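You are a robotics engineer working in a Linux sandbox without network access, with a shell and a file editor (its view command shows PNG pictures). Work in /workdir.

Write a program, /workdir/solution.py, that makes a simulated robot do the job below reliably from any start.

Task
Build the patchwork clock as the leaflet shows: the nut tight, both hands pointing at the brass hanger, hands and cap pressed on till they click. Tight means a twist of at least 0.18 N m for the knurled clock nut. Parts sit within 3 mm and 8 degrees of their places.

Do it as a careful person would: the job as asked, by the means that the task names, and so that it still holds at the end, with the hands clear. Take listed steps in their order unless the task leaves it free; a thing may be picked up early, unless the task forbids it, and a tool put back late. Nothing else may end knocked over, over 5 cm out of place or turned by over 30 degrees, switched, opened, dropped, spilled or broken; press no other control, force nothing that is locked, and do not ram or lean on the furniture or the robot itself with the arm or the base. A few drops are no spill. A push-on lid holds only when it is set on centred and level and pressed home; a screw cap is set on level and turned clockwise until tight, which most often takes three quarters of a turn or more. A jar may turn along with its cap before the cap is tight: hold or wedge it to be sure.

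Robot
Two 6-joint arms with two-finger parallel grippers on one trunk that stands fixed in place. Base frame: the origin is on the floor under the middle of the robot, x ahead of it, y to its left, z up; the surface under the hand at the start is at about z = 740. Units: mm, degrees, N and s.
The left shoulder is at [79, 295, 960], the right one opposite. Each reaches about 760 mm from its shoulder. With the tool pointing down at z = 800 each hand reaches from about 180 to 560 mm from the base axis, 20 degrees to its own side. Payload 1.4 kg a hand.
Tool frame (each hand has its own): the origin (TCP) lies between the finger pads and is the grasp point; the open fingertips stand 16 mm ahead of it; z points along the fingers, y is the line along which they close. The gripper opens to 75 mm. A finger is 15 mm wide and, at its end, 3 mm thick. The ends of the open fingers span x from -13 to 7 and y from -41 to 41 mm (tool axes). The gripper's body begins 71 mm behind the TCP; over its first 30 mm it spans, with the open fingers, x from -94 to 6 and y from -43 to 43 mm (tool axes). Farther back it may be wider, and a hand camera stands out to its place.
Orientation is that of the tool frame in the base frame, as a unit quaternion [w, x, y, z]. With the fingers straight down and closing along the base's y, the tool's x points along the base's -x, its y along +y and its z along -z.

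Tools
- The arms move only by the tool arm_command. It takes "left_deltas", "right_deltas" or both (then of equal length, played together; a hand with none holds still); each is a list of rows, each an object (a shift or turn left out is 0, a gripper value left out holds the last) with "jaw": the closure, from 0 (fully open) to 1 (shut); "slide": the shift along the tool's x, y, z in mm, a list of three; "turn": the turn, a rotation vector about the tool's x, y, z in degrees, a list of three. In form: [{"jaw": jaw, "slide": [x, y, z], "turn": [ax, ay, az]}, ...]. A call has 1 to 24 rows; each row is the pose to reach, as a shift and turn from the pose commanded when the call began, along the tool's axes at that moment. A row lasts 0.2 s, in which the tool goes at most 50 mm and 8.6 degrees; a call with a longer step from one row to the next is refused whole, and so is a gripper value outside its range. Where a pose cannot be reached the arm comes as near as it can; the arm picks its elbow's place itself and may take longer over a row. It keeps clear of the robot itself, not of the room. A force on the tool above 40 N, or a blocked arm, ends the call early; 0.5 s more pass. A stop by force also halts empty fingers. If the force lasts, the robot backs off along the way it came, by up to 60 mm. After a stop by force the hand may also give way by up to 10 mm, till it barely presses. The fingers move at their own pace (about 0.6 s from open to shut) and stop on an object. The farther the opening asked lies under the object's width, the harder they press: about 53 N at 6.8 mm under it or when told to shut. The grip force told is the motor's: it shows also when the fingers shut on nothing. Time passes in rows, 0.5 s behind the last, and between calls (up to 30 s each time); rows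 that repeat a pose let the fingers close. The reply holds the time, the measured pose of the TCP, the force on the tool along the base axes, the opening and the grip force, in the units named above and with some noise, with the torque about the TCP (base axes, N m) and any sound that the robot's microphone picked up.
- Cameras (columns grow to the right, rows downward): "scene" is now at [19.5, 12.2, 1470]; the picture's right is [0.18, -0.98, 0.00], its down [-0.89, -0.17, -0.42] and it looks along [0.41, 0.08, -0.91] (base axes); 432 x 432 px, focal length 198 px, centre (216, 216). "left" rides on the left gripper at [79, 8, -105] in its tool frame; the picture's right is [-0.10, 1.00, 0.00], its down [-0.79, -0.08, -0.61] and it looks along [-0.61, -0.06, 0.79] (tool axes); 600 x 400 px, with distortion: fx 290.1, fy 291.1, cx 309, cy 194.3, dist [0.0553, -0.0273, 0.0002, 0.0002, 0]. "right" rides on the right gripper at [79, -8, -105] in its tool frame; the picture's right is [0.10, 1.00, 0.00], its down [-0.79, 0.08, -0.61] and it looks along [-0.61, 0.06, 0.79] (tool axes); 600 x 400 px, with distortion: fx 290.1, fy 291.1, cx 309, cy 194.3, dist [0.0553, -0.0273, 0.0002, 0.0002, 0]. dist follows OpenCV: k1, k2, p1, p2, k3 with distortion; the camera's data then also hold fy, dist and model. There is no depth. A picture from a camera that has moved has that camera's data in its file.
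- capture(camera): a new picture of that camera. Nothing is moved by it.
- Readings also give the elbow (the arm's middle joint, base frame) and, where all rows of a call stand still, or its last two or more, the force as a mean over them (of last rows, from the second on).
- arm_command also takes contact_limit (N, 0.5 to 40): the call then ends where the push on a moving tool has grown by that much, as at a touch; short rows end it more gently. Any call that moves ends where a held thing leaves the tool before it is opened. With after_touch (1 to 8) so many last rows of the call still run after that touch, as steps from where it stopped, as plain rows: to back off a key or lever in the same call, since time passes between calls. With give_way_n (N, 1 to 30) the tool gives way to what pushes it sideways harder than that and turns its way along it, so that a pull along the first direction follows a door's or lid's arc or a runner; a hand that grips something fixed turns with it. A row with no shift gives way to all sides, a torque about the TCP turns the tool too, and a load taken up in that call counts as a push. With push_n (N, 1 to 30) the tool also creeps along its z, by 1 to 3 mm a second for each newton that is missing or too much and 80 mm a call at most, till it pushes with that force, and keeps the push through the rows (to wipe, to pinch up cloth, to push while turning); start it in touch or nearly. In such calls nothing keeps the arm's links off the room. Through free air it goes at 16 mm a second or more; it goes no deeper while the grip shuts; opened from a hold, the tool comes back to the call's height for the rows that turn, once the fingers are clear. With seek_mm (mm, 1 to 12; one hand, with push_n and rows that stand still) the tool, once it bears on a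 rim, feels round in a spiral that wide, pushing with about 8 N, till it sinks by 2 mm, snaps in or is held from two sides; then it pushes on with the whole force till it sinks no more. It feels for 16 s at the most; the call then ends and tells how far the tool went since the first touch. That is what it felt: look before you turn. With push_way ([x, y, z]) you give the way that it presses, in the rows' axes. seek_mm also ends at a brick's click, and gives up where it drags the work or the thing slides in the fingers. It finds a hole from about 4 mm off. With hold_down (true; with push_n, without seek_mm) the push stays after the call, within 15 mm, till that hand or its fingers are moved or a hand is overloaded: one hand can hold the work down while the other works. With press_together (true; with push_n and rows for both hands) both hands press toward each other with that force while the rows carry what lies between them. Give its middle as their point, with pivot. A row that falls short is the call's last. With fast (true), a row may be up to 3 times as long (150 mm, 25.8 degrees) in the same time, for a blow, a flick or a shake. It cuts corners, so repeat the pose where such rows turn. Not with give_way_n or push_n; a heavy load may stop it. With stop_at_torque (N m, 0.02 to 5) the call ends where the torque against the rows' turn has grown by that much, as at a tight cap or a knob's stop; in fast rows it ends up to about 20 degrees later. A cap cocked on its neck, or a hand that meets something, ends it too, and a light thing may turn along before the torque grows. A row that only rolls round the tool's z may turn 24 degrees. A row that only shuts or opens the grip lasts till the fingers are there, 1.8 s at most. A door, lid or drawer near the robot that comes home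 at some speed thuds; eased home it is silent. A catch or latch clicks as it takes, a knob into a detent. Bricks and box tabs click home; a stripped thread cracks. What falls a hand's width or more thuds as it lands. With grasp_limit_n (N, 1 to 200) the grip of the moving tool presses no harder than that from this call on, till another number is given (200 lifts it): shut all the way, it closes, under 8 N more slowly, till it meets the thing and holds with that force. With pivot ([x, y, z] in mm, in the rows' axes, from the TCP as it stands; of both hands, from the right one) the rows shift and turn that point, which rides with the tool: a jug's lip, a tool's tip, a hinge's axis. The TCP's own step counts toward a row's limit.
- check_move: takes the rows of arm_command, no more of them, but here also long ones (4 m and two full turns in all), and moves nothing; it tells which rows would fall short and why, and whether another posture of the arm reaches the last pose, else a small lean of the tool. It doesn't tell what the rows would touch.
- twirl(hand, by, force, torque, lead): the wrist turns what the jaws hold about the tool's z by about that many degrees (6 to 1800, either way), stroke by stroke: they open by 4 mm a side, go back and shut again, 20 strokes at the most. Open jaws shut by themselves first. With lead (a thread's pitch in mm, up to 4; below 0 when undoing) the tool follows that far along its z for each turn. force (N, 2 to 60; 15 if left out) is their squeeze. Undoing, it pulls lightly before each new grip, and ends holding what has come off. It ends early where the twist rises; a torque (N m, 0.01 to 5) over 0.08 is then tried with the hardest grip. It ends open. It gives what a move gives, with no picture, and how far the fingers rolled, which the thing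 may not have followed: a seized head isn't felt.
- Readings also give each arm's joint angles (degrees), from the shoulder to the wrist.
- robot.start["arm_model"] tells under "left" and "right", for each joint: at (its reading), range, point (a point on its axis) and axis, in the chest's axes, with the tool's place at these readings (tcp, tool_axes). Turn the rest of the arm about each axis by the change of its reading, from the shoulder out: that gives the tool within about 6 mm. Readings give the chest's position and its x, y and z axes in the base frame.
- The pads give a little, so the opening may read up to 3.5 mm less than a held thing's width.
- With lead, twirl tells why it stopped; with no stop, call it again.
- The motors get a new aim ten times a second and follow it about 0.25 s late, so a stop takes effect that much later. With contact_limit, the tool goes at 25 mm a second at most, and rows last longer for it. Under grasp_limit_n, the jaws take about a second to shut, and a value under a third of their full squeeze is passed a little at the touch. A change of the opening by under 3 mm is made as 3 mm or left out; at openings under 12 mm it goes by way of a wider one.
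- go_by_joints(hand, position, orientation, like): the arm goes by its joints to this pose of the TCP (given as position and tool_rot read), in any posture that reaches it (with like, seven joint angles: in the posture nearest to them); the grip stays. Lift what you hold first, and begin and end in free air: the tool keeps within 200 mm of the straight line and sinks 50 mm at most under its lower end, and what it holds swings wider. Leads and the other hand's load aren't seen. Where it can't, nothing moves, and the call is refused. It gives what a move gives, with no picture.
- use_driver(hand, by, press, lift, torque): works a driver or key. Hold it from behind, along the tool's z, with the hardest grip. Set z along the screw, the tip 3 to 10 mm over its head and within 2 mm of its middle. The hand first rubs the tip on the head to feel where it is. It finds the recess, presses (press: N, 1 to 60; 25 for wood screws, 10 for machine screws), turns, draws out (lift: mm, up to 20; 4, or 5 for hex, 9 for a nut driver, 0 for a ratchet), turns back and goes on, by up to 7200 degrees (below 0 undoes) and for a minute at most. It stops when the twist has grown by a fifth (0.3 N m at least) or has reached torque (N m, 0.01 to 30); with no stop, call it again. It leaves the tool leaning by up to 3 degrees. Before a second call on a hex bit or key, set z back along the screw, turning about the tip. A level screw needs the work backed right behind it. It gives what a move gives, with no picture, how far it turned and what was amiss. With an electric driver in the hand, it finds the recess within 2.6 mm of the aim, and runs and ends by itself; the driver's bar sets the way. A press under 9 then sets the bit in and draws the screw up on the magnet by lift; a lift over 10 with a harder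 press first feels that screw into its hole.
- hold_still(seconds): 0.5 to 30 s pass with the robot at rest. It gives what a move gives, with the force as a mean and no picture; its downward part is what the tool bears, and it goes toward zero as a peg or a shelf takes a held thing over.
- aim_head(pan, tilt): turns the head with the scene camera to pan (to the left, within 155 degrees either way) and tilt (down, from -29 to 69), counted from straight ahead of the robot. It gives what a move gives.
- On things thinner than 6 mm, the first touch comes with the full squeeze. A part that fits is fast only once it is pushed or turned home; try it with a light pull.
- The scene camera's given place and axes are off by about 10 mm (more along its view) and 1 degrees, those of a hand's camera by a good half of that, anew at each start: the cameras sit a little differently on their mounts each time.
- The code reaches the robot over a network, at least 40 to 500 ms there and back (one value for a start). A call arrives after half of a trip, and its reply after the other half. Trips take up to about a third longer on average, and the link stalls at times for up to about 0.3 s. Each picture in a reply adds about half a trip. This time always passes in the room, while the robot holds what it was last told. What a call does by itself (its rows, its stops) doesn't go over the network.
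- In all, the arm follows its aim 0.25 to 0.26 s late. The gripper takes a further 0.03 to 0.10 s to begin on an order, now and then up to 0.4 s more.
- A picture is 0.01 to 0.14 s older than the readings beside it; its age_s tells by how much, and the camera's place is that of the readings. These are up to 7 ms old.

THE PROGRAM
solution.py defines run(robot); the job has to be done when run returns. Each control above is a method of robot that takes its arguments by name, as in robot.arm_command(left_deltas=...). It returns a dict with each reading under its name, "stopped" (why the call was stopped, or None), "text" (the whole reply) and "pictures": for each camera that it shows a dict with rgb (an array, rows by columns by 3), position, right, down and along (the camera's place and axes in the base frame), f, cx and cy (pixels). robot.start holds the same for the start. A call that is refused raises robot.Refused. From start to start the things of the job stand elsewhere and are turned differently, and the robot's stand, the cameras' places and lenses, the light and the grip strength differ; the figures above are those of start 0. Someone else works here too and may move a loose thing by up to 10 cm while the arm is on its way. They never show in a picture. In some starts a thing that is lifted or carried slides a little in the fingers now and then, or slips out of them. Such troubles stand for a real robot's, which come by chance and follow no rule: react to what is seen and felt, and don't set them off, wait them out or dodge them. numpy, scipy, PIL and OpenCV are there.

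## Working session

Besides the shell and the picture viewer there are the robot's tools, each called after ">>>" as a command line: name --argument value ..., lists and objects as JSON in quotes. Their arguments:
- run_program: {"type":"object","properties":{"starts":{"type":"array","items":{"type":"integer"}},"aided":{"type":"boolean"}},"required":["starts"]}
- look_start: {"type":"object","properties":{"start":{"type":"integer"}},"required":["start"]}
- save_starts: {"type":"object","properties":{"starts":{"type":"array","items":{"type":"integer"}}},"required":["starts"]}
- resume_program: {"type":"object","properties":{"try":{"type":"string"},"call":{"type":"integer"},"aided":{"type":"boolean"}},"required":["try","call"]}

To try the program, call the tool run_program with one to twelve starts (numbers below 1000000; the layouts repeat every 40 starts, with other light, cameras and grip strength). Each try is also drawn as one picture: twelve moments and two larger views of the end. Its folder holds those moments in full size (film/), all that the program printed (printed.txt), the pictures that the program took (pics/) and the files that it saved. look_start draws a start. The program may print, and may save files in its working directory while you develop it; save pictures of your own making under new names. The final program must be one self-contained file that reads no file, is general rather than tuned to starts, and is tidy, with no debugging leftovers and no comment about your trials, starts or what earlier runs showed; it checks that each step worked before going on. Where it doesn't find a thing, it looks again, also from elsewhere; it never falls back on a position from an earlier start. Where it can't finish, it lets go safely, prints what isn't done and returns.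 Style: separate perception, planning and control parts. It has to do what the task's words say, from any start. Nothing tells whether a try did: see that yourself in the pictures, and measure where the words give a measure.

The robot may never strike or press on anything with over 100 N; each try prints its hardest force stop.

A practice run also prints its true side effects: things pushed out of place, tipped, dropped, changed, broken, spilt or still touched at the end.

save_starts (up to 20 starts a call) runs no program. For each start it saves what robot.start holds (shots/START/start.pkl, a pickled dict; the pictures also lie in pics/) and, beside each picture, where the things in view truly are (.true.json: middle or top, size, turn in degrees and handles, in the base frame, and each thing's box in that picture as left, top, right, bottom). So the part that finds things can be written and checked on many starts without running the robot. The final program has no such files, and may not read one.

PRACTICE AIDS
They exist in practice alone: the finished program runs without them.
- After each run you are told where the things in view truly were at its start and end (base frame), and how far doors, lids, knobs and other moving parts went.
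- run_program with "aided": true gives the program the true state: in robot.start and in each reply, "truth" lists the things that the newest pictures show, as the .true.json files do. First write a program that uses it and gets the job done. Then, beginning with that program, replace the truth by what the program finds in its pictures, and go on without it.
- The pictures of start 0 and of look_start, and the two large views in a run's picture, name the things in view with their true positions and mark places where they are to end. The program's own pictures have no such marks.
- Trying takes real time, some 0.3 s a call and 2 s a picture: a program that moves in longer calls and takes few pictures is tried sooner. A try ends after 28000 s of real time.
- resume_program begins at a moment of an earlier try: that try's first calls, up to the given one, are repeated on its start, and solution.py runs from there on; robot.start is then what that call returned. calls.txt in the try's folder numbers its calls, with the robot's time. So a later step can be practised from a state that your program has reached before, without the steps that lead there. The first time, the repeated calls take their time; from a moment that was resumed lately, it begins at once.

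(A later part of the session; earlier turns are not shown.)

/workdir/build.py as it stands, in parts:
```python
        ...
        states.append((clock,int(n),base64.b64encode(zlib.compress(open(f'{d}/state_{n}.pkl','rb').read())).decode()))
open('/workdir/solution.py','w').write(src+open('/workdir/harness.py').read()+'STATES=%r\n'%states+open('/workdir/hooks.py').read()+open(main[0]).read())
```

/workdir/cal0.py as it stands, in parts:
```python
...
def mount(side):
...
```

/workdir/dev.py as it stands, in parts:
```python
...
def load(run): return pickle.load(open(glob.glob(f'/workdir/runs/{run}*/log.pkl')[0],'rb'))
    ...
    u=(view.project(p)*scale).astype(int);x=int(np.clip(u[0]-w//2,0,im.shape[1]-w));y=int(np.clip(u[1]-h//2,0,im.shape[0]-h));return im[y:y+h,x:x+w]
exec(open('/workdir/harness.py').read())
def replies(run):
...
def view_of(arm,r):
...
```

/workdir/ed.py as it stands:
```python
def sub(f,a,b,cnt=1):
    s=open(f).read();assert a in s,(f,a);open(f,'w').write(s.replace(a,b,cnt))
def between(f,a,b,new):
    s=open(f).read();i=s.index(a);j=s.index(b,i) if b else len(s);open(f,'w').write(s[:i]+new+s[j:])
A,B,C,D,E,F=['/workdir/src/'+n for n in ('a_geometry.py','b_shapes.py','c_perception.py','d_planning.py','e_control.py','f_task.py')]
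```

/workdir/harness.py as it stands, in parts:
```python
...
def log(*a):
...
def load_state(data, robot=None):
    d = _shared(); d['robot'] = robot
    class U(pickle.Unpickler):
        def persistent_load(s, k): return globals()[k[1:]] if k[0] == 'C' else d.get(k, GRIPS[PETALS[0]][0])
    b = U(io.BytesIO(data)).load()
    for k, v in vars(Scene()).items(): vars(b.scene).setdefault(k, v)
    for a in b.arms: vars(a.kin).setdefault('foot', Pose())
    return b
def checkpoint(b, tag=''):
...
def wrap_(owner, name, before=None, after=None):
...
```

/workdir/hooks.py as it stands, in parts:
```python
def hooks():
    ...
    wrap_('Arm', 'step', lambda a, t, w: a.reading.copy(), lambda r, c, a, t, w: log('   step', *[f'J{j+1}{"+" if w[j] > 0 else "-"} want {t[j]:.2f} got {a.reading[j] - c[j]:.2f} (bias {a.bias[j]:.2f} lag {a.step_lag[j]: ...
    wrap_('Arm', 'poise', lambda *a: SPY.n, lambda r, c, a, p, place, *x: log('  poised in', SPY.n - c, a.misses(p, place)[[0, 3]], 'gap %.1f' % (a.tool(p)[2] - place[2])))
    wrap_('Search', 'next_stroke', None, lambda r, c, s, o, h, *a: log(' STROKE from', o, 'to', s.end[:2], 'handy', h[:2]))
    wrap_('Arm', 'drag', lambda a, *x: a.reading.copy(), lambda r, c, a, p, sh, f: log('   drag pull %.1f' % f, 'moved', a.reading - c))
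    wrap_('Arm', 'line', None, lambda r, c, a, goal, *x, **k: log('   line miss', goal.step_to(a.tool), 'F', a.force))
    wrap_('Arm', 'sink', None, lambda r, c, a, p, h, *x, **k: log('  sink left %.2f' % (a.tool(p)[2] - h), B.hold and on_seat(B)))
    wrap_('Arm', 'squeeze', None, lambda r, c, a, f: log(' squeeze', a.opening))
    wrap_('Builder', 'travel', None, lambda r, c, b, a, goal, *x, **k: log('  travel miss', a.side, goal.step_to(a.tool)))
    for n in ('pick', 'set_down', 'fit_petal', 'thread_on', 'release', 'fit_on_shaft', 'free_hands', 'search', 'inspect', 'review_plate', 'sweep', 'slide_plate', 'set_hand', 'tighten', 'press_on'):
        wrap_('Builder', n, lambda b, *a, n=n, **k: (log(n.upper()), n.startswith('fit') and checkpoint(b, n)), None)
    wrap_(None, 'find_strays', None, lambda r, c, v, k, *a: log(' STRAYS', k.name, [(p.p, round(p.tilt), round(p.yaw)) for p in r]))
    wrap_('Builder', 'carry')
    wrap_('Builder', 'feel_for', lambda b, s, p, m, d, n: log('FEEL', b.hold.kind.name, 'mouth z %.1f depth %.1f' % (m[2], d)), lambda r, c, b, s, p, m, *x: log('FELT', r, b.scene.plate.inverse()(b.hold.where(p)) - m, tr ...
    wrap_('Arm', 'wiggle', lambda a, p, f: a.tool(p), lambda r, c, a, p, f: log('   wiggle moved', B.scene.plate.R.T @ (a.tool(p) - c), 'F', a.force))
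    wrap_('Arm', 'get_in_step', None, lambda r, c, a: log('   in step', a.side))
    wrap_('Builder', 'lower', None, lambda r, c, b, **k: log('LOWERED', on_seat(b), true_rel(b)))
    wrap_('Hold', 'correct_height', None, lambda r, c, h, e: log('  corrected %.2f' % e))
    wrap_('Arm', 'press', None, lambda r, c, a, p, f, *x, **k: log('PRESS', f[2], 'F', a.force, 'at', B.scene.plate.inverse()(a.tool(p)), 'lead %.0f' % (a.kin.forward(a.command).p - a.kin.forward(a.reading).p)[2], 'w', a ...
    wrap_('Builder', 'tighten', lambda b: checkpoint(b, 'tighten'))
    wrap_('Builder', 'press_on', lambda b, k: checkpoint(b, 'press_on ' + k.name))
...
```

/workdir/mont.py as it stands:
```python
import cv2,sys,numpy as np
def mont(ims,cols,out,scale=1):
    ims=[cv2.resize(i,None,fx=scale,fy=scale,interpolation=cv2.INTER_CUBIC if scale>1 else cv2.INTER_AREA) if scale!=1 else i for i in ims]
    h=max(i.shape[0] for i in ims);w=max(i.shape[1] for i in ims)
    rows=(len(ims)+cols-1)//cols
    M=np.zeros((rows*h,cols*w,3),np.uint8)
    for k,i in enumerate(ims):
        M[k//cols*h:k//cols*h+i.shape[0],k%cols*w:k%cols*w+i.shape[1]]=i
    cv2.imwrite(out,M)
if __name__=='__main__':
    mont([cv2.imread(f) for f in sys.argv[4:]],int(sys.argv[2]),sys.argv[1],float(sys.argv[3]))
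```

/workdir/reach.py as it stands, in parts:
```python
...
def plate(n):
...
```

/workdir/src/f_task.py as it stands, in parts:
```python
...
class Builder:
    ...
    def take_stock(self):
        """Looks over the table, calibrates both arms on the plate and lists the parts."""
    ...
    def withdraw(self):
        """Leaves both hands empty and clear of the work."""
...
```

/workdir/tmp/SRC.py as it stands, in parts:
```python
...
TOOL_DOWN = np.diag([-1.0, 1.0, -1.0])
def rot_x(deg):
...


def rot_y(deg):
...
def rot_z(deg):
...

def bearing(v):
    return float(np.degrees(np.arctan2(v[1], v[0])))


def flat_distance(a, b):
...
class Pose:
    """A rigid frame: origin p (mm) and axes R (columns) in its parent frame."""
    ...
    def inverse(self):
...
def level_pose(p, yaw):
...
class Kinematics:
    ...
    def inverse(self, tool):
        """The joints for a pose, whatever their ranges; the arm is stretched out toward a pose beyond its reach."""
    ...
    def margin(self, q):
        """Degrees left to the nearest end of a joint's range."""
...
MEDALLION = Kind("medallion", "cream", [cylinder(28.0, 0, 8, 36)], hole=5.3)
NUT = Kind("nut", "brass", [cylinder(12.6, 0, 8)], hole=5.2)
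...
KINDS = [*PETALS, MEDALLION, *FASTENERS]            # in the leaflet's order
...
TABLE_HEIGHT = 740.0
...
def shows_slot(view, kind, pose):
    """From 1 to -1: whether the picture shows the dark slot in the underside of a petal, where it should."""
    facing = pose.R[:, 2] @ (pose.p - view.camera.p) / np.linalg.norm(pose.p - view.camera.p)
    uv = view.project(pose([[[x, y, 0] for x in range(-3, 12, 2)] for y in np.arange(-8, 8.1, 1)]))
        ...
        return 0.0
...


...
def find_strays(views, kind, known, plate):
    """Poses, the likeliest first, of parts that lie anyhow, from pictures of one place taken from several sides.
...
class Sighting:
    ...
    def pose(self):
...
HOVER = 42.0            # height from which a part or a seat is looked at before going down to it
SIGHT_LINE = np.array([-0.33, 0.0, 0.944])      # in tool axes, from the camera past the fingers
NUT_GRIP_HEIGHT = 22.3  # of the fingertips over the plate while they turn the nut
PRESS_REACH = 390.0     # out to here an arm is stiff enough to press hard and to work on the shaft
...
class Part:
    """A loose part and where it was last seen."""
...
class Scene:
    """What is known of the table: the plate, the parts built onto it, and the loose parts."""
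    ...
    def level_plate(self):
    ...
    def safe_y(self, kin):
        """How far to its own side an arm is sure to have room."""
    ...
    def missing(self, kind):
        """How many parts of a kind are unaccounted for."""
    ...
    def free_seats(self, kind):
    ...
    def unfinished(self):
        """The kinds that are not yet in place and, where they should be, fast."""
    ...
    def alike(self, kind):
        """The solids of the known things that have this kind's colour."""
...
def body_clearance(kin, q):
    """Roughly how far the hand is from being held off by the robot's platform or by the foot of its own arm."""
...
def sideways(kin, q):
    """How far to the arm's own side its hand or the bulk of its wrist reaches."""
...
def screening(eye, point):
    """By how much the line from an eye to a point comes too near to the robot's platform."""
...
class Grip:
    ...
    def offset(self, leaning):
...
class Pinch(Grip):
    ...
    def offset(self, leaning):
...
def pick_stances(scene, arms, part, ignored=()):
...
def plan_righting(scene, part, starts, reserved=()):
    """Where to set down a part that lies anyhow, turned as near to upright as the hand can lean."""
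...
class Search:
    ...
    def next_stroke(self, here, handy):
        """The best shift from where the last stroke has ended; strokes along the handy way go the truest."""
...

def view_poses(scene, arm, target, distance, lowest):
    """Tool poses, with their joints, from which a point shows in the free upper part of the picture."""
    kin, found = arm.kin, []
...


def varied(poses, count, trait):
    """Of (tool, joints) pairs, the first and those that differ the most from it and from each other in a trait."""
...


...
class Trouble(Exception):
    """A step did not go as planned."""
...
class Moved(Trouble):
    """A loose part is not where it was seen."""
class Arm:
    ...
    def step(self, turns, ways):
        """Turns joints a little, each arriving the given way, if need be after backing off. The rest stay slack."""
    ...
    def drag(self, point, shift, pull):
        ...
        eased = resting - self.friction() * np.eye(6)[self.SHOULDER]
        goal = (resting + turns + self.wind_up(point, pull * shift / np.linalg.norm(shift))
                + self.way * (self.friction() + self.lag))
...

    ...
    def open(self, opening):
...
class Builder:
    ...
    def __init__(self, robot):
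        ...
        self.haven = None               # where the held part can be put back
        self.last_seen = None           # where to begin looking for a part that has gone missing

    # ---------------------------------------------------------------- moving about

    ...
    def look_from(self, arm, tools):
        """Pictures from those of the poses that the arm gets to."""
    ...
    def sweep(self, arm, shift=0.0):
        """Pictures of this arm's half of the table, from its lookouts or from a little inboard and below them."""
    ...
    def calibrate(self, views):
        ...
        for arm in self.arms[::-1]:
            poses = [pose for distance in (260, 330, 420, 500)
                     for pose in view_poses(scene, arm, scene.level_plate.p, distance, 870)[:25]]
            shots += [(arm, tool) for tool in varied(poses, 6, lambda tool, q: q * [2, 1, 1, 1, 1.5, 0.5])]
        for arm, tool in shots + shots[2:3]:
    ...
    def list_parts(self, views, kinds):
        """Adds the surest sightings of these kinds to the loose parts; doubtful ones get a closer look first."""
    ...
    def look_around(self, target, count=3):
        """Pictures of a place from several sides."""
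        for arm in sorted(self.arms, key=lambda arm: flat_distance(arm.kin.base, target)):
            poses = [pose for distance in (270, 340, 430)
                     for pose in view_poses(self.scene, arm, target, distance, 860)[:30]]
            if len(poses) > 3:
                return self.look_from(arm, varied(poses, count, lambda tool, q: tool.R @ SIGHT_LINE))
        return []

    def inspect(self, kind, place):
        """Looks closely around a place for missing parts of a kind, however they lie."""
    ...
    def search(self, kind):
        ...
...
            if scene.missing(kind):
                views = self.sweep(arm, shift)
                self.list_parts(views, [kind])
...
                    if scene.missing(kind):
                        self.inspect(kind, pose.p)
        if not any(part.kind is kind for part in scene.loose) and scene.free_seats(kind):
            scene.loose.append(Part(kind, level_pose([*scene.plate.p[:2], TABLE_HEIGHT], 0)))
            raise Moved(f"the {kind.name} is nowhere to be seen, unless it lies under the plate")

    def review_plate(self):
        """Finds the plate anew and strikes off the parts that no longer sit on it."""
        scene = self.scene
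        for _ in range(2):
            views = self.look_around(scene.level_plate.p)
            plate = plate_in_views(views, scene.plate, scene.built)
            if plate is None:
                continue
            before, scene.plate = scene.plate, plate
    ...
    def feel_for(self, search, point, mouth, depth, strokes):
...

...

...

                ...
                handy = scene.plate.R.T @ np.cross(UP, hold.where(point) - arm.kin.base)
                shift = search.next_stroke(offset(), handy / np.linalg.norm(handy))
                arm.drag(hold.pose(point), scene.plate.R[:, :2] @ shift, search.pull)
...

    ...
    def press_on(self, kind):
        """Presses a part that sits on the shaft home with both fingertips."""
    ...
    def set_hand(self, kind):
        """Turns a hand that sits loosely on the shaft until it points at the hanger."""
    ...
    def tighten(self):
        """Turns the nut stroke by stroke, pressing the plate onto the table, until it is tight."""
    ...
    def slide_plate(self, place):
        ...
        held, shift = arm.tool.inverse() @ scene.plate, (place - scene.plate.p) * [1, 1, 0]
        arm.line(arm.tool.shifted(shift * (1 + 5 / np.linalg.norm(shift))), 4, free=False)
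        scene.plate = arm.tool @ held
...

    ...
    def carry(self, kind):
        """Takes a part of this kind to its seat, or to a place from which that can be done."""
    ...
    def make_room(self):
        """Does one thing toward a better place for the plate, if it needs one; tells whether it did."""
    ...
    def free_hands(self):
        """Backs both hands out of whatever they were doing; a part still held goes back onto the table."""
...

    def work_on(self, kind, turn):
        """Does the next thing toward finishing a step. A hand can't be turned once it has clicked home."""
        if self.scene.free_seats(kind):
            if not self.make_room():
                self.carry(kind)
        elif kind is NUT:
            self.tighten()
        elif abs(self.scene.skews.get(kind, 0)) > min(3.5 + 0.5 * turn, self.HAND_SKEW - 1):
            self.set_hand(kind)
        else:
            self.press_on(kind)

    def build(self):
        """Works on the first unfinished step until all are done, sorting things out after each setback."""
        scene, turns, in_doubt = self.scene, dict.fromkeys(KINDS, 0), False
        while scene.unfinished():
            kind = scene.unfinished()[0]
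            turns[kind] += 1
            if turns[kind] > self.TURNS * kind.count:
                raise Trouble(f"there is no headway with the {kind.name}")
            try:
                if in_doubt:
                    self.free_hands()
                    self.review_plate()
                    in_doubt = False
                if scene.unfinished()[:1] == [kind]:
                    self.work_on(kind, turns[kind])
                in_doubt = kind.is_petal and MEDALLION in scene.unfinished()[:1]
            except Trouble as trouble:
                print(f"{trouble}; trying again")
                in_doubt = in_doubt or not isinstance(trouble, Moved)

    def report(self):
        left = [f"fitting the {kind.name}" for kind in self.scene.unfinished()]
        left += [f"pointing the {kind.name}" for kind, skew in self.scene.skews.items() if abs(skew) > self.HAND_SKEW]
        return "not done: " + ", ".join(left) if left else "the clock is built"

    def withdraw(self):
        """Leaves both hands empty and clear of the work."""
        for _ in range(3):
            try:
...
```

```bash
cd /workdir && for n in 18 17; do grep -o '"name": "[^"]*yellow[^}]*' shots/$n/pics/000_scene.true.json | cut -c1-200; done; python - <<'EOF'
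import json
for n in (18,17,2):
    d=json.load(open(f'shots/{n}/pics/000_scene.true.json'));L=[v for v in d.values() if isinstance(v,list)][0]
    print(n,[(t['name'],t['centre'],t['yaw']) for t in L if 'yellow' in t['name']])
EOF
python - <<'EOF'
from dev import *
R=replies('038_start18')
seen={}
for n,r in R.items():
    for t in r.get('truth',[]) or []:
        if 'yellow' in t['name']: seen.setdefault((t['name'],tuple(t['centre']),t['yaw']),[]).append(n)
for k,v in seen.items(): print(k,v[0],v[-1],len(v))
EOF
```

```text
"name": "yellow fabric petal", "centre": [557.0, -84.0, 746.0], "size": [37.0, 59.0, 12.0], "yaw": -157.0, "tilt": 0, "foot_top_z": [740.0, 752.0], "box": [203, 183, 213, 191]
"name": "yellow fabric petal", "centre": [397.0, -202.0, 746.0], "size": [37.0, 59.0, 12.0], "yaw": 88.0, "tilt": 0, "foot_top_z": [740.0, 752.0], "box": [233, 203, 240, 214]
"name": "yellow fabric petal", "centre": [345.0, 19.0, 746.0], "size": [37.0, 59.0, 12.0], "yaw": -135.0, "tilt": 0, "foot_top_z": [740.0, 752.0], "box": [216, 225, 229, 237]
"name": "yellow fabric petal", "centre": [554.0, -159.0, 746.0], "size": [37.0, 59.0, 12.0], "yaw": 86.0, "tilt": 0, "foot_top_z": [740.0, 752.0], "box": [260, 192, 269, 203]
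18 [('yellow fabric petal', [557.0, -84.0, 746.0], -157.0), ('yellow fabric petal', [397.0, -202.0, 746.0], 88.0)]
17 [('yellow fabric petal', [345.0, 19.0, 746.0], -135.0), ('yellow fabric petal', [554.0, -159.0, 746.0], 86.0)]
2 [('yellow fabric petal', [492.0, 118.0, 746.0], -108.0), ('yellow fabric petal', [509.0, -332.0, 746.0], -61.0)]
('yellow fabric petal', (557.0, -84.0, 746.0), -157.0) 0 252 253
('yellow fabric petal', (397.0, -202.0, 746.0), 88.0) 0 929 930
('yellow fabric petal', (558.0, -87.0, 746.0), -157.0) 253 255 3
('yellow fabric petal', (558.0, -87.0, 768.0), -157.0) 256 256 1
('yellow fabric petal', (449.0, -162.0, 804.0), -121.0) 257 257 1
('yellow fabric petal', (443.0, -163.0, 792.0), -121.0) 258 259 2
('yellow fabric petal', (446.0, -163.0, 779.0), -122.0) 260 260 1
('yellow fabric petal', (444.0, -163.0, 776.0), -122.0) 261 263 3
('yellow fabric petal', (441.0, -159.0, 775.0), -121.0) 264 264 1
('yellow fabric petal', (441.0, -159.0, 771.0), -121.0) 265 267 3
('yellow fabric petal', (441.0, -160.0, 770.0), -121.0) 268 929 662
```

```bash
cd /workdir && cat > tmp/e4.py <<'EOF'
from ed import *
sub(F,'''        if not any(part.kind is kind for part in scene.loose) and scene.free_seats(kind):
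            scene.loose.append(Part(kind, level_pose([*scene.plate.p[:2], TABLE_HEIGHT], 0)))
            raise Moved(f"the {kind.name} is nowhere to be seen, unless it lies under the plate")
''','''        if scene.missing(kind):
            self.uncover(kind)
        if not any(part.kind is kind for part in scene.loose) and scene.free_seats(kind):
            raise Trouble(f"the {kind.name} is nowhere to be seen")

    def uncover(self, kind):
        """Slides the plate off its place, and looks there for a part that may have lain under it."""
        scene = self.scene
        suspect = Part(kind, level_pose([*scene.plate.p[:2], TABLE_HEIGHT], 0))
        scene.loose.append(suspect)
        try:
            for _ in range(8):
                if not self.make_room():
                    break
        finally:
            scene.loose.remove(suspect)
        self.inspect(kind, suspect.pose.p)
''')
sub(F,'''        self.last_seen = None           # where to begin looking for a part that has gone missing
''','''        self.last_seen = None           # where to begin looking for a part that has gone missing
        self.in_doubt = False           # whether the hands must be freed and the plate looked over before going on
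''')
between(F,'    def work_on(self, kind, turn):','    def report(self):','''    def work_on(self, kind, turn):
        """Does the next thing toward finishing a step. A hand can't be turned once it has clicked home."""
        scene = self.scene
        if scene.unfinished()[:1] != [kind]:
            return
        if scene.free_seats(kind):
            if not self.make_room():
                self.carry(kind)
        elif kind is NUT:
            self.tighten()
        elif abs(scene.skews.get(kind, 0)) > min(3.5 + 0.5 * turn, self.HAND_SKEW - 1):
            self.set_hand(kind)
        else:
            self.press_on(kind)
        self.in_doubt = kind.is_petal and MEDALLION in scene.unfinished()[:1]

    def attempt(self, step, *arguments):
        """Tries a step, after sorting things out if the one before went wrong."""
        try:
            if self.in_doubt:
                self.free_hands()
                self.review_plate()
                self.in_doubt = False
            step(*arguments)
        except Trouble as trouble:
            print(f"{trouble}; trying again")
            self.in_doubt = self.in_doubt or not isinstance(trouble, Moved)

    def build(self):
        """Finds the parts that have not shown yet, then works on the first unfinished step until all are done."""
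        scene, turns = self.scene, dict.fromkeys(KINDS, 0)
        for kind in filter(scene.missing, KINDS):
            self.attempt(self.search, kind)
        while scene.unfinished():
            kind = scene.unfinished()[0]
            turns[kind] += 1
            if turns[kind] > self.TURNS * kind.count:
                raise Trouble(f"there is no headway with the {kind.name}")
            self.attempt(self.work_on, kind, turns[kind])

''')
sub('/workdir/harness.py','''    for a in b.arms: vars(a.kin)''','''    vars(b).setdefault('in_doubt', False)
    if b.scene.spread.shape[1] == 2: b.scene.spread = np.c_[b.scene.spread[2:], np.full(len(b.scene.spread[2:]), 740.)]
    for a in b.arms: vars(a.kin)''')
EOF
PYTHONPATH=. python tmp/e4.py && python lint.py | grep -v "unused local"; cat > tmp/t.py <<'EOF'
from dev import *
st,caps,(pp,py),parts,T=pickle.load(open('tmp/stock_038_start0.pkl','rb'));b=load_state(st);sc=b.scene=Scene();sc.plate=level_pose([400,0,763.5],0)
for p in [(414,596),(344,-557),(241,536),(611,-421),(595,536),(568,-487),(752,-128),(200,0),(200,400),(690,0),(827,202)]:
    got=[];b.look_from=lambda arm,tools:got.append([(arm.side[0],(t@arm.mount).p.round().tolist(),round(sideways(arm.kin,arm.kin.inverse(t)))) for t in tools])
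    b.look_around(np.array([*p,740.]));print(p,got)
EOF
PYTHONPATH=.:$PYTHONPATH python tmp/t.py
```

```text
unused: []
unknown attrs: []
(414, 596) [[('l', [402.0, 198.0, 903.0], 351), ('l', [272.0, 212.0, 872.0], 362), ('l', [280.0, 249.0, 955.0], 386)]]
(344, -557) [[('r', [272.0, -334.0, 1101.0], 389), ('r', [144.0, -249.0, 963.0], 352), ('r', [347.0, -242.0, 869.0], 391)]]
(241, 536) []
(611, -421) [[('r', [229.0, -284.0, 883.0], 346), ('r', [313.0, -257.0, 1004.0], 332), ('r', [360.0, -95.0, 864.0], 234)]]
(595, 536) [[('l', [352.0, 207.0, 872.0], 340), ('l', [260.0, 330.0, 913.0], 392), ('l', [393.0, 347.0, 1069.0], 387)]]
(568, -487) [[('r', [399.0, -348.0, 1000.0], 381), ('r', [209.0, -299.0, 883.0], 378), ('r', [364.0, -130.0, 864.0], 274)]]
(752, -128) []
(200, 0) [[('l', [126.0, 148.0, 953.0], 237), ('l', [270.0, 32.0, 999.0], 79), ('l', [269.0, 302.0, 880.0], 325)]]
(200, 400) [[('l', [162.0, 108.0, 910.0], 264), ('l', [271.0, 204.0, 1008.0], 391), ('l', [165.0, 352.0, 1075.0], 390)]]
(690, 0) [[('l', [292.0, -103.0, 864.0], -9), ('l', [324.0, 91.0, 946.0], 121), ('l', [387.0, 194.0, 976.0], 223)]]
(827, 202) []
```

```bash
cd /workdir && cat > tmp/e5.py <<'EOF'
from ed import *
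between(D,'def view_poses(','def varied(','''def view_poses(scene, arm, target, distances, count):
    """Tool poses, with their joints, from which a point shows in the free upper part of the picture.

    For each distance, so many of those that look down on it the most steeply.
    """
    kin, chosen = arm.kin, []
    for distance in distances:
        found = []
        for lean, roll, aside, sight in itertools.product(range(-20, 51, 10), range(-90, 91, 30), range(-40, 41, 20),
                                                          SIGHT_LINES):
            R = rot_z(bearing(target - kin.base)) @ rot_x(aside) @ rot_y(-lean) @ rot_z(roll) @ TOOL_DOWN
            tool = Pose(target - R @ (distance * sight + arm.mount.p), R)
            slant = np.degrees(np.arccos(-R[2] @ sight))
            if slant > 60 or tool.p[2] < 865 or not 190 < tool.p[0] < scene.safe_x or kin.sign * tool.p[1] > 90:
                continue
            q = kin.inverse(tool)
            if kin.margin(q) > 8 and body_clearance(kin, q) > 25 and sideways(kin, q) < scene.safe_y(kin):
                screened = screening(tool(arm.mount.p), target - [30, 0, 0])
                found.append((slant + 0.25 * abs(roll) + 0.3 * abs(aside) + 80 * abs(sight[1]) + screened, tool, q))
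        chosen += [(tool, q) for _, tool, q in sorted(found, key=lambda f: f[0])[:count]]
    return chosen


''')
sub(D,'''SIGHT_LINE = np.array([-0.33, 0.0, 0.944])      # in tool axes, from the camera past the fingers
''','''SIGHT_LINES = np.array([[-0.33, 0, 0.944], [-0.3, -0.4, 0.866], [-0.3, 0.4, 0.866]])    # from the camera past the fingers
''')
sub(F,'''            poses = [pose for distance in (260, 330, 420, 500)
                     for pose in view_poses(scene, arm, scene.level_plate.p, distance, 870)[:25]]
''','''            poses = view_poses(scene, arm, scene.level_plate.p, (260, 330, 420, 500), 25)
''')
sub(F,'''            poses = [pose for distance in (270, 340, 430)
                     for pose in view_poses(self.scene, arm, target, distance, 860)[:30]]
            if len(poses) > 3:
                return self.look_from(arm, varied(poses, count, lambda tool, q: tool.R @ SIGHT_LINE))
        return []
''','''            for distances in ((270, 340, 430), (400, 460, 520)):
                poses = view_poses(self.scene, arm, target, distances, 30)
                if len(poses) > 3:
                    return self.look_from(arm, varied(poses, count, lambda tool, q: unit(tool(arm.mount.p) - target)))
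        return []
''')
sub(A,'''def bearing(v):''','''def unit(v):
    return v / np.linalg.norm(v)


def bearing(v):''')
sub(F,'search.next_stroke(offset(), handy / np.linalg.norm(handy))','search.next_stroke(offset(), unit(handy))')
sub(E,'pull * shift / np.linalg.norm(shift)','pull * unit(shift)')
sub(C,'facing = pose.R[:, 2] @ (pose.p - view.camera.p) / np.linalg.norm(pose.p - view.camera.p)','facing = pose.R[:, 2] @ unit(pose.p - view.camera.p)')
sub(F,'shift * (1 + 5 / np.linalg.norm(shift))','shift + 5 * unit(shift)')
sub(F,'''        self.last_seen = None
        for shift, arm in itertools.product((0, 35), self.arms):
            if scene.missing(kind):
                views = self.sweep(arm, shift)
                self.list_parts(views, [kind])
                for pose in find_strays(views, kind, scene.alike(kind), scene.plate)[:3]:
''','''        self.last_seen, views = None, []
        for shift, arm in itertools.product((35, 0), self.arms):
            if scene.missing(kind):
                fresh = self.sweep(arm, shift)
                views += fresh
                self.list_parts(views, [kind])
                for pose in find_strays(fresh, kind, scene.alike(kind), scene.plate)[:3]:
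''')
EOF
PYTHONPATH=. python tmp/e5.py && python lint.py | grep -v "unused local"; cat >> tmp/t.py <<'EOF'
import time
for pl in [(330,0),(434,156),(400,-250),(540,100),(480,260),(350,260),(560,-200)]:
    sc.plate=level_pose([*pl,763.5],0);t=time.time()
    for arm in b.arms:
        poses=view_poses(sc,arm,sc.plate.p,(260,330,420,500),25)
        T=varied(poses,6,lambda tool,q:q*[2,1,1,1,1.5,.5])
        print(pl,arm.side,len(poses),[(round(np.linalg.norm(d)),round(np.degrees(np.arccos(unit(d)[2]))),round((t_.R.T@-unit(d))[1],1)) for t_ in T for d in [t_(arm.mount.p)-sc.plate.p]],round(time.time()-t,1))
EOF
PYTHONPATH=.:$PYTHONPATH python tmp/t.py | sed 's/np.float64//g'
```

```text
unused: []
unknown attrs: []
(414, 596) [[('l', [148.0, 240.0, 1010.0], 319), ('l', [344.0, 303.0, 1004.0], 389), ('l', [360.0, 331.0, 1184.0], 389)]]
(344, -557) [[('r', [308.0, -336.0, 1107.0], 393), ('r', [167.0, -267.0, 1004.0], 394), ('r', [417.0, -216.0, 991.0], 380)]]
(241, 536) [[('l', [227.0, 167.0, 960.0], 336), ('l', [357.0, 184.0, 958.0], 357), ('l', [164.0, 321.0, 992.0], 384)]]
(611, -421) [[('r', [450.0, -290.0, 1010.0], 314), ('r', [263.0, -342.0, 979.0], 381), ('r', [376.0, -143.0, 969.0], 326)]]
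(595, 536) [[('l', [302.0, 314.0, 964.0], 370), ('l', [337.0, 339.0, 1022.0], 387), ('l', [393.0, 347.0, 1069.0], 387)]]
(568, -487) [[('r', [399.0, -348.0, 1000.0], 381), ('r', [262.0, -284.0, 964.0], 332), ('r', [406.0, -172.0, 984.0], 350)]]
(752, -128) [[('r', [437.0, -348.0, 993.0], 385), ('r', [419.0, -238.0, 1124.0], 276), ('r', [359.0, -133.0, 979.0], 165)]]
(200, 0) [[('l', [138.0, -78.0, 991.0], 42), ('l', [270.0, 32.0, 999.0], 79), ('l', [219.0, 351.0, 988.0], 374)]]
(200, 400) [[('l', [209.0, 29.0, 958.0], 194), ('l', [164.0, 309.0, 992.0], 372), ('l', [339.0, 348.0, 1046.0], 391)]]
(690, 0) [[('l', [334.0, -75.0, 969.0], 99), ('l', [364.0, 141.0, 982.0], 175), ('l', [443.0, 261.0, 976.0], 302)]]
(827, 202) []
(330, 0) left 100 [(500, 30, (0.4)), (500, 38, (-0.0)), (260, 19, (-0.0)), (500, 45, (-0.4)), (500, 24, (-0.4)), (500, 30, (-0.4))] 0.3
(330, 0) right 100 [(500, 35, (-0.0)), (500, 24, (0.4)), (260, 19, (-0.0)), (500, 38, (-0.0)), (330, 19, (0.0)), (420, 35, (-0.0))] 0.6
(434, 156) left 100 [(500, 44, (0.0)), (500, 35, (0.4)), (500, 44, (0.4)), (260, 19, (0.0)), (500, 38, (0.0)), (500, 35, (-0.4))] 0.3
(434, 156) right 100 [(260, 30, (-0.4)), (500, 38, (-0.0)), (500, 55, (0.0)), (260, 55, (0.4)), (260, 28, (-0.0)), (500, 44, (-0.0))] 0.5
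(400, -250) left 61 [(500, 28, (0.0)), (500, 52, (0.0)), (330, 59, (0.0)), (500, 46, (0.0)), (420, 47, (-0.0)), (500, 35, (-0.0))] 0.1
(400, -250) right 93 [(330, 19, (-0.0)), (260, 9, (0.0)), (260, 39, (0.0)), (500, 35, (-0.4)), (500, 30, (-0.4)), (500, 45, (-0.4))] 0.5
(540, 100) left 100 [(500, 44, (-0.0)), (420, 27, (0.0)), (500, 38, (-0.0)), (500, 56, (-0.0)), (260, 9, (0.0)), (500, 35, (0.0))] 0.3
(540, 100) right 100 [(500, 38, (-0.0)), (260, 49, (0.0)), (500, 55, (-0.0)), (260, 42, (0.0)), (500, 52, (0.0)), (500, 38, (-0.0))] 0.6
(480, 260) left 100 [(420, 44, (0.0)), (260, 19, (0.0)), (500, 44, (0.4)), (500, 47, (-0.0)), (260, 1, (0.0)), (330, 28, (0.0))] 0.3
(480, 260) right 55 [(500, 47, (0.0)), (420, 55, (-0.0)), (330, 59, (0.4)), (500, 57, (-0.0)), (330, 45, (0.4)), (420, 47, (0.0))] 0.5
(350, 260) left 82 [(420, 35, (0.0)), (500, 44, (0.4)), (500, 35, (0.4)), (260, 39, (0.0)), (260, 9, (-0.0)), (420, 26, (-0.4))] 0.3
(350, 260) right 58 [(330, 51, (-0.4)), (500, 53, (-0.0)), (500, 38, (0.0)), (420, 57, (0.0)), (500, 42, (0.0)), (330, 57, (0.0))] 0.4
(560, -200) left 75 [(330, 47, (0.0)), (500, 53, (0.0)), (500, 40, (-0.0)), (330, 57, (-0.0)), (500, 54, (-0.0)), (500, 53, (-0.0))] 0.2
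(560, -200) right 100 [(260, 19, (0.0)), (500, 40, (0.0)), (500, 57, (0.0)), (260, 29, (-0.0)), (500, 54, (-0.0)), (500, 35, (-0.0))] 0.6
```

```bash
cd /workdir && cat > tmp/t2.py <<'EOF'
from dev import *
for run in ('038_start0','038_start14','038_start18','038_start19'):
    st,caps,(pp,py),parts,T=pickle.load(open(f'tmp/stock_{run}.pkl','rb'));b=load_state(st)
    views=[(list(r['pictures'])[0],view_of(b.arms[list(r['pictures'])[0]=='right'],r)) for n,r in caps[-13:]]
    print(run,pp.round(),[(s[0],round(np.linalg.norm(d)),round(np.degrees(np.arccos(unit(d)[2])))) for s,v in views for d in [v.camera.p-pp]])
EOF
PYTHONPATH=.:$PYTHONPATH python tmp/t2.py
```

```text
038_start0 [480. 125. 764.] [('r', 251, 51), ('r', 495, 38), ('r', 418, 37), ('r', 263, 18), ('r', 262, 38), ('r', 502, 44), ('l', 522, 44), ('l', 265, 13), ('l', 514, 39), ('l', 263, 23), ('l', 512, 41), ('l', 438, 38), ('r', 418, 38)]
038_start14 [434. 156. 764.] [('r', 424, 28), ('r', 502, 38), ('r', 334, 58), ('r', 502, 62), ('r', 256, 28), ('r', 492, 44), ('l', 491, 42), ('l', 326, 16), ('l', 493, 46), ('l', 260, 17), ('l', 492, 37), ('l', 411, 36), ('r', 333, 58)]
038_start18 [ 396. -132.  764.] [('r', 485, 35), ('r', 411, 27), ('r', 323, 36), ('r', 260, 16), ('r', 409, 24), ('r', 483, 33), ('l', 492, 35), ('l', 328, 30), ('l', 269, 41), ('l', 512, 62), ('l', 512, 59), ('l', 504, 48), ('r', 322, 36)]
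038_start19 [583. 127. 764.] [('r', 498, 45), ('r', 492, 38), ('r', 270, 53), ('r', 327, 52), ('r', 245, 29), ('r', 481, 44), ('l', 487, 44), ('l', 484, 37), ('l', 411, 18), ('l', 252, 36), ('l', 487, 35), ('l', 483, 42), ('r', 269, 53)]
```

```bash
cd /workdir && sed -i 's/(260, 330, 420, 500), 25)/(260, 330, 400, 470), 25)/' src/f_task.py && cat > main_short.py <<'EOF'
LIMIT = 700
def main(b):
    sc = b.scene
    b.take_stock()
    print('listed', len(sc.loose), 'at call', SPY.n, 'tape', sc.tape and sc.tape.p.round())
    for kind in filter(sc.missing, KINDS): b.attempt(b.search, kind)
    print('listed', len(sc.loose), 'at call', SPY.n)
    checkpoint(b, 'stocked')
    def far(p): return min(flat_distance(p.pose.p, a.kin.base) for a in b.arms)
    for part in sorted(sc.loose, key=far, reverse=True)[:2]:
        if far(part) > 560:
            before = part.pose.p.round()
            for _ in range(3):
                if part in sc.loose: b.attempt(b.pull_in, part)
            b.attempt(b.search, part.kind) if sc.missing(part.kind) else None
            print('pulled', part.kind.name, before, round(far(Part(part.kind, Pose(before)))), '->', [p.pose.p.round() for p in sc.loose if p.kind is part.kind][-1:])
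    part = min(sc.loose, key=lambda p: p.pose.p[1])
    plan = plan_righting(sc, part, pick_stances(sc, b.arms, part))
    print('outermost', part.kind.name, part.pose.p.round(), plan and round(sideways(plan.start.arm.kin, plan.start.q)), round(sc.safe_y(b.arms[1].kin)))
    if plan: b.attempt(b.carry_out, plan)
    b.withdraw()
EOF
python - <<'EOF'
from ed import *
sub('hooks.py',"'slide_plate', 'set_hand',","'slide_plate', 'pull_in', 'uncover', 'look_around', 'set_hand',")
sub('hooks.py',"""    wrap_('Builder', 'carry')
""","""    wrap_('Builder', 'carry')
    wrap_(None, 'plan_pull', None, lambda r, c, s, a, p: log('PULL', p.kind.name, p.pose.p, r and (r[0].side, r[0].kin.inverse(r[1]).round(), r[2].round())))
    wrap_('Arm', 'wipe', lambda a, p, *x: a.tool(p), lambda r, c, a, p, *x: log('WIPED from', c, 'to', a.tool(p), 'F', a.force))
""")
EOF
./build.py main_short.py
```

```text
(no output)
```

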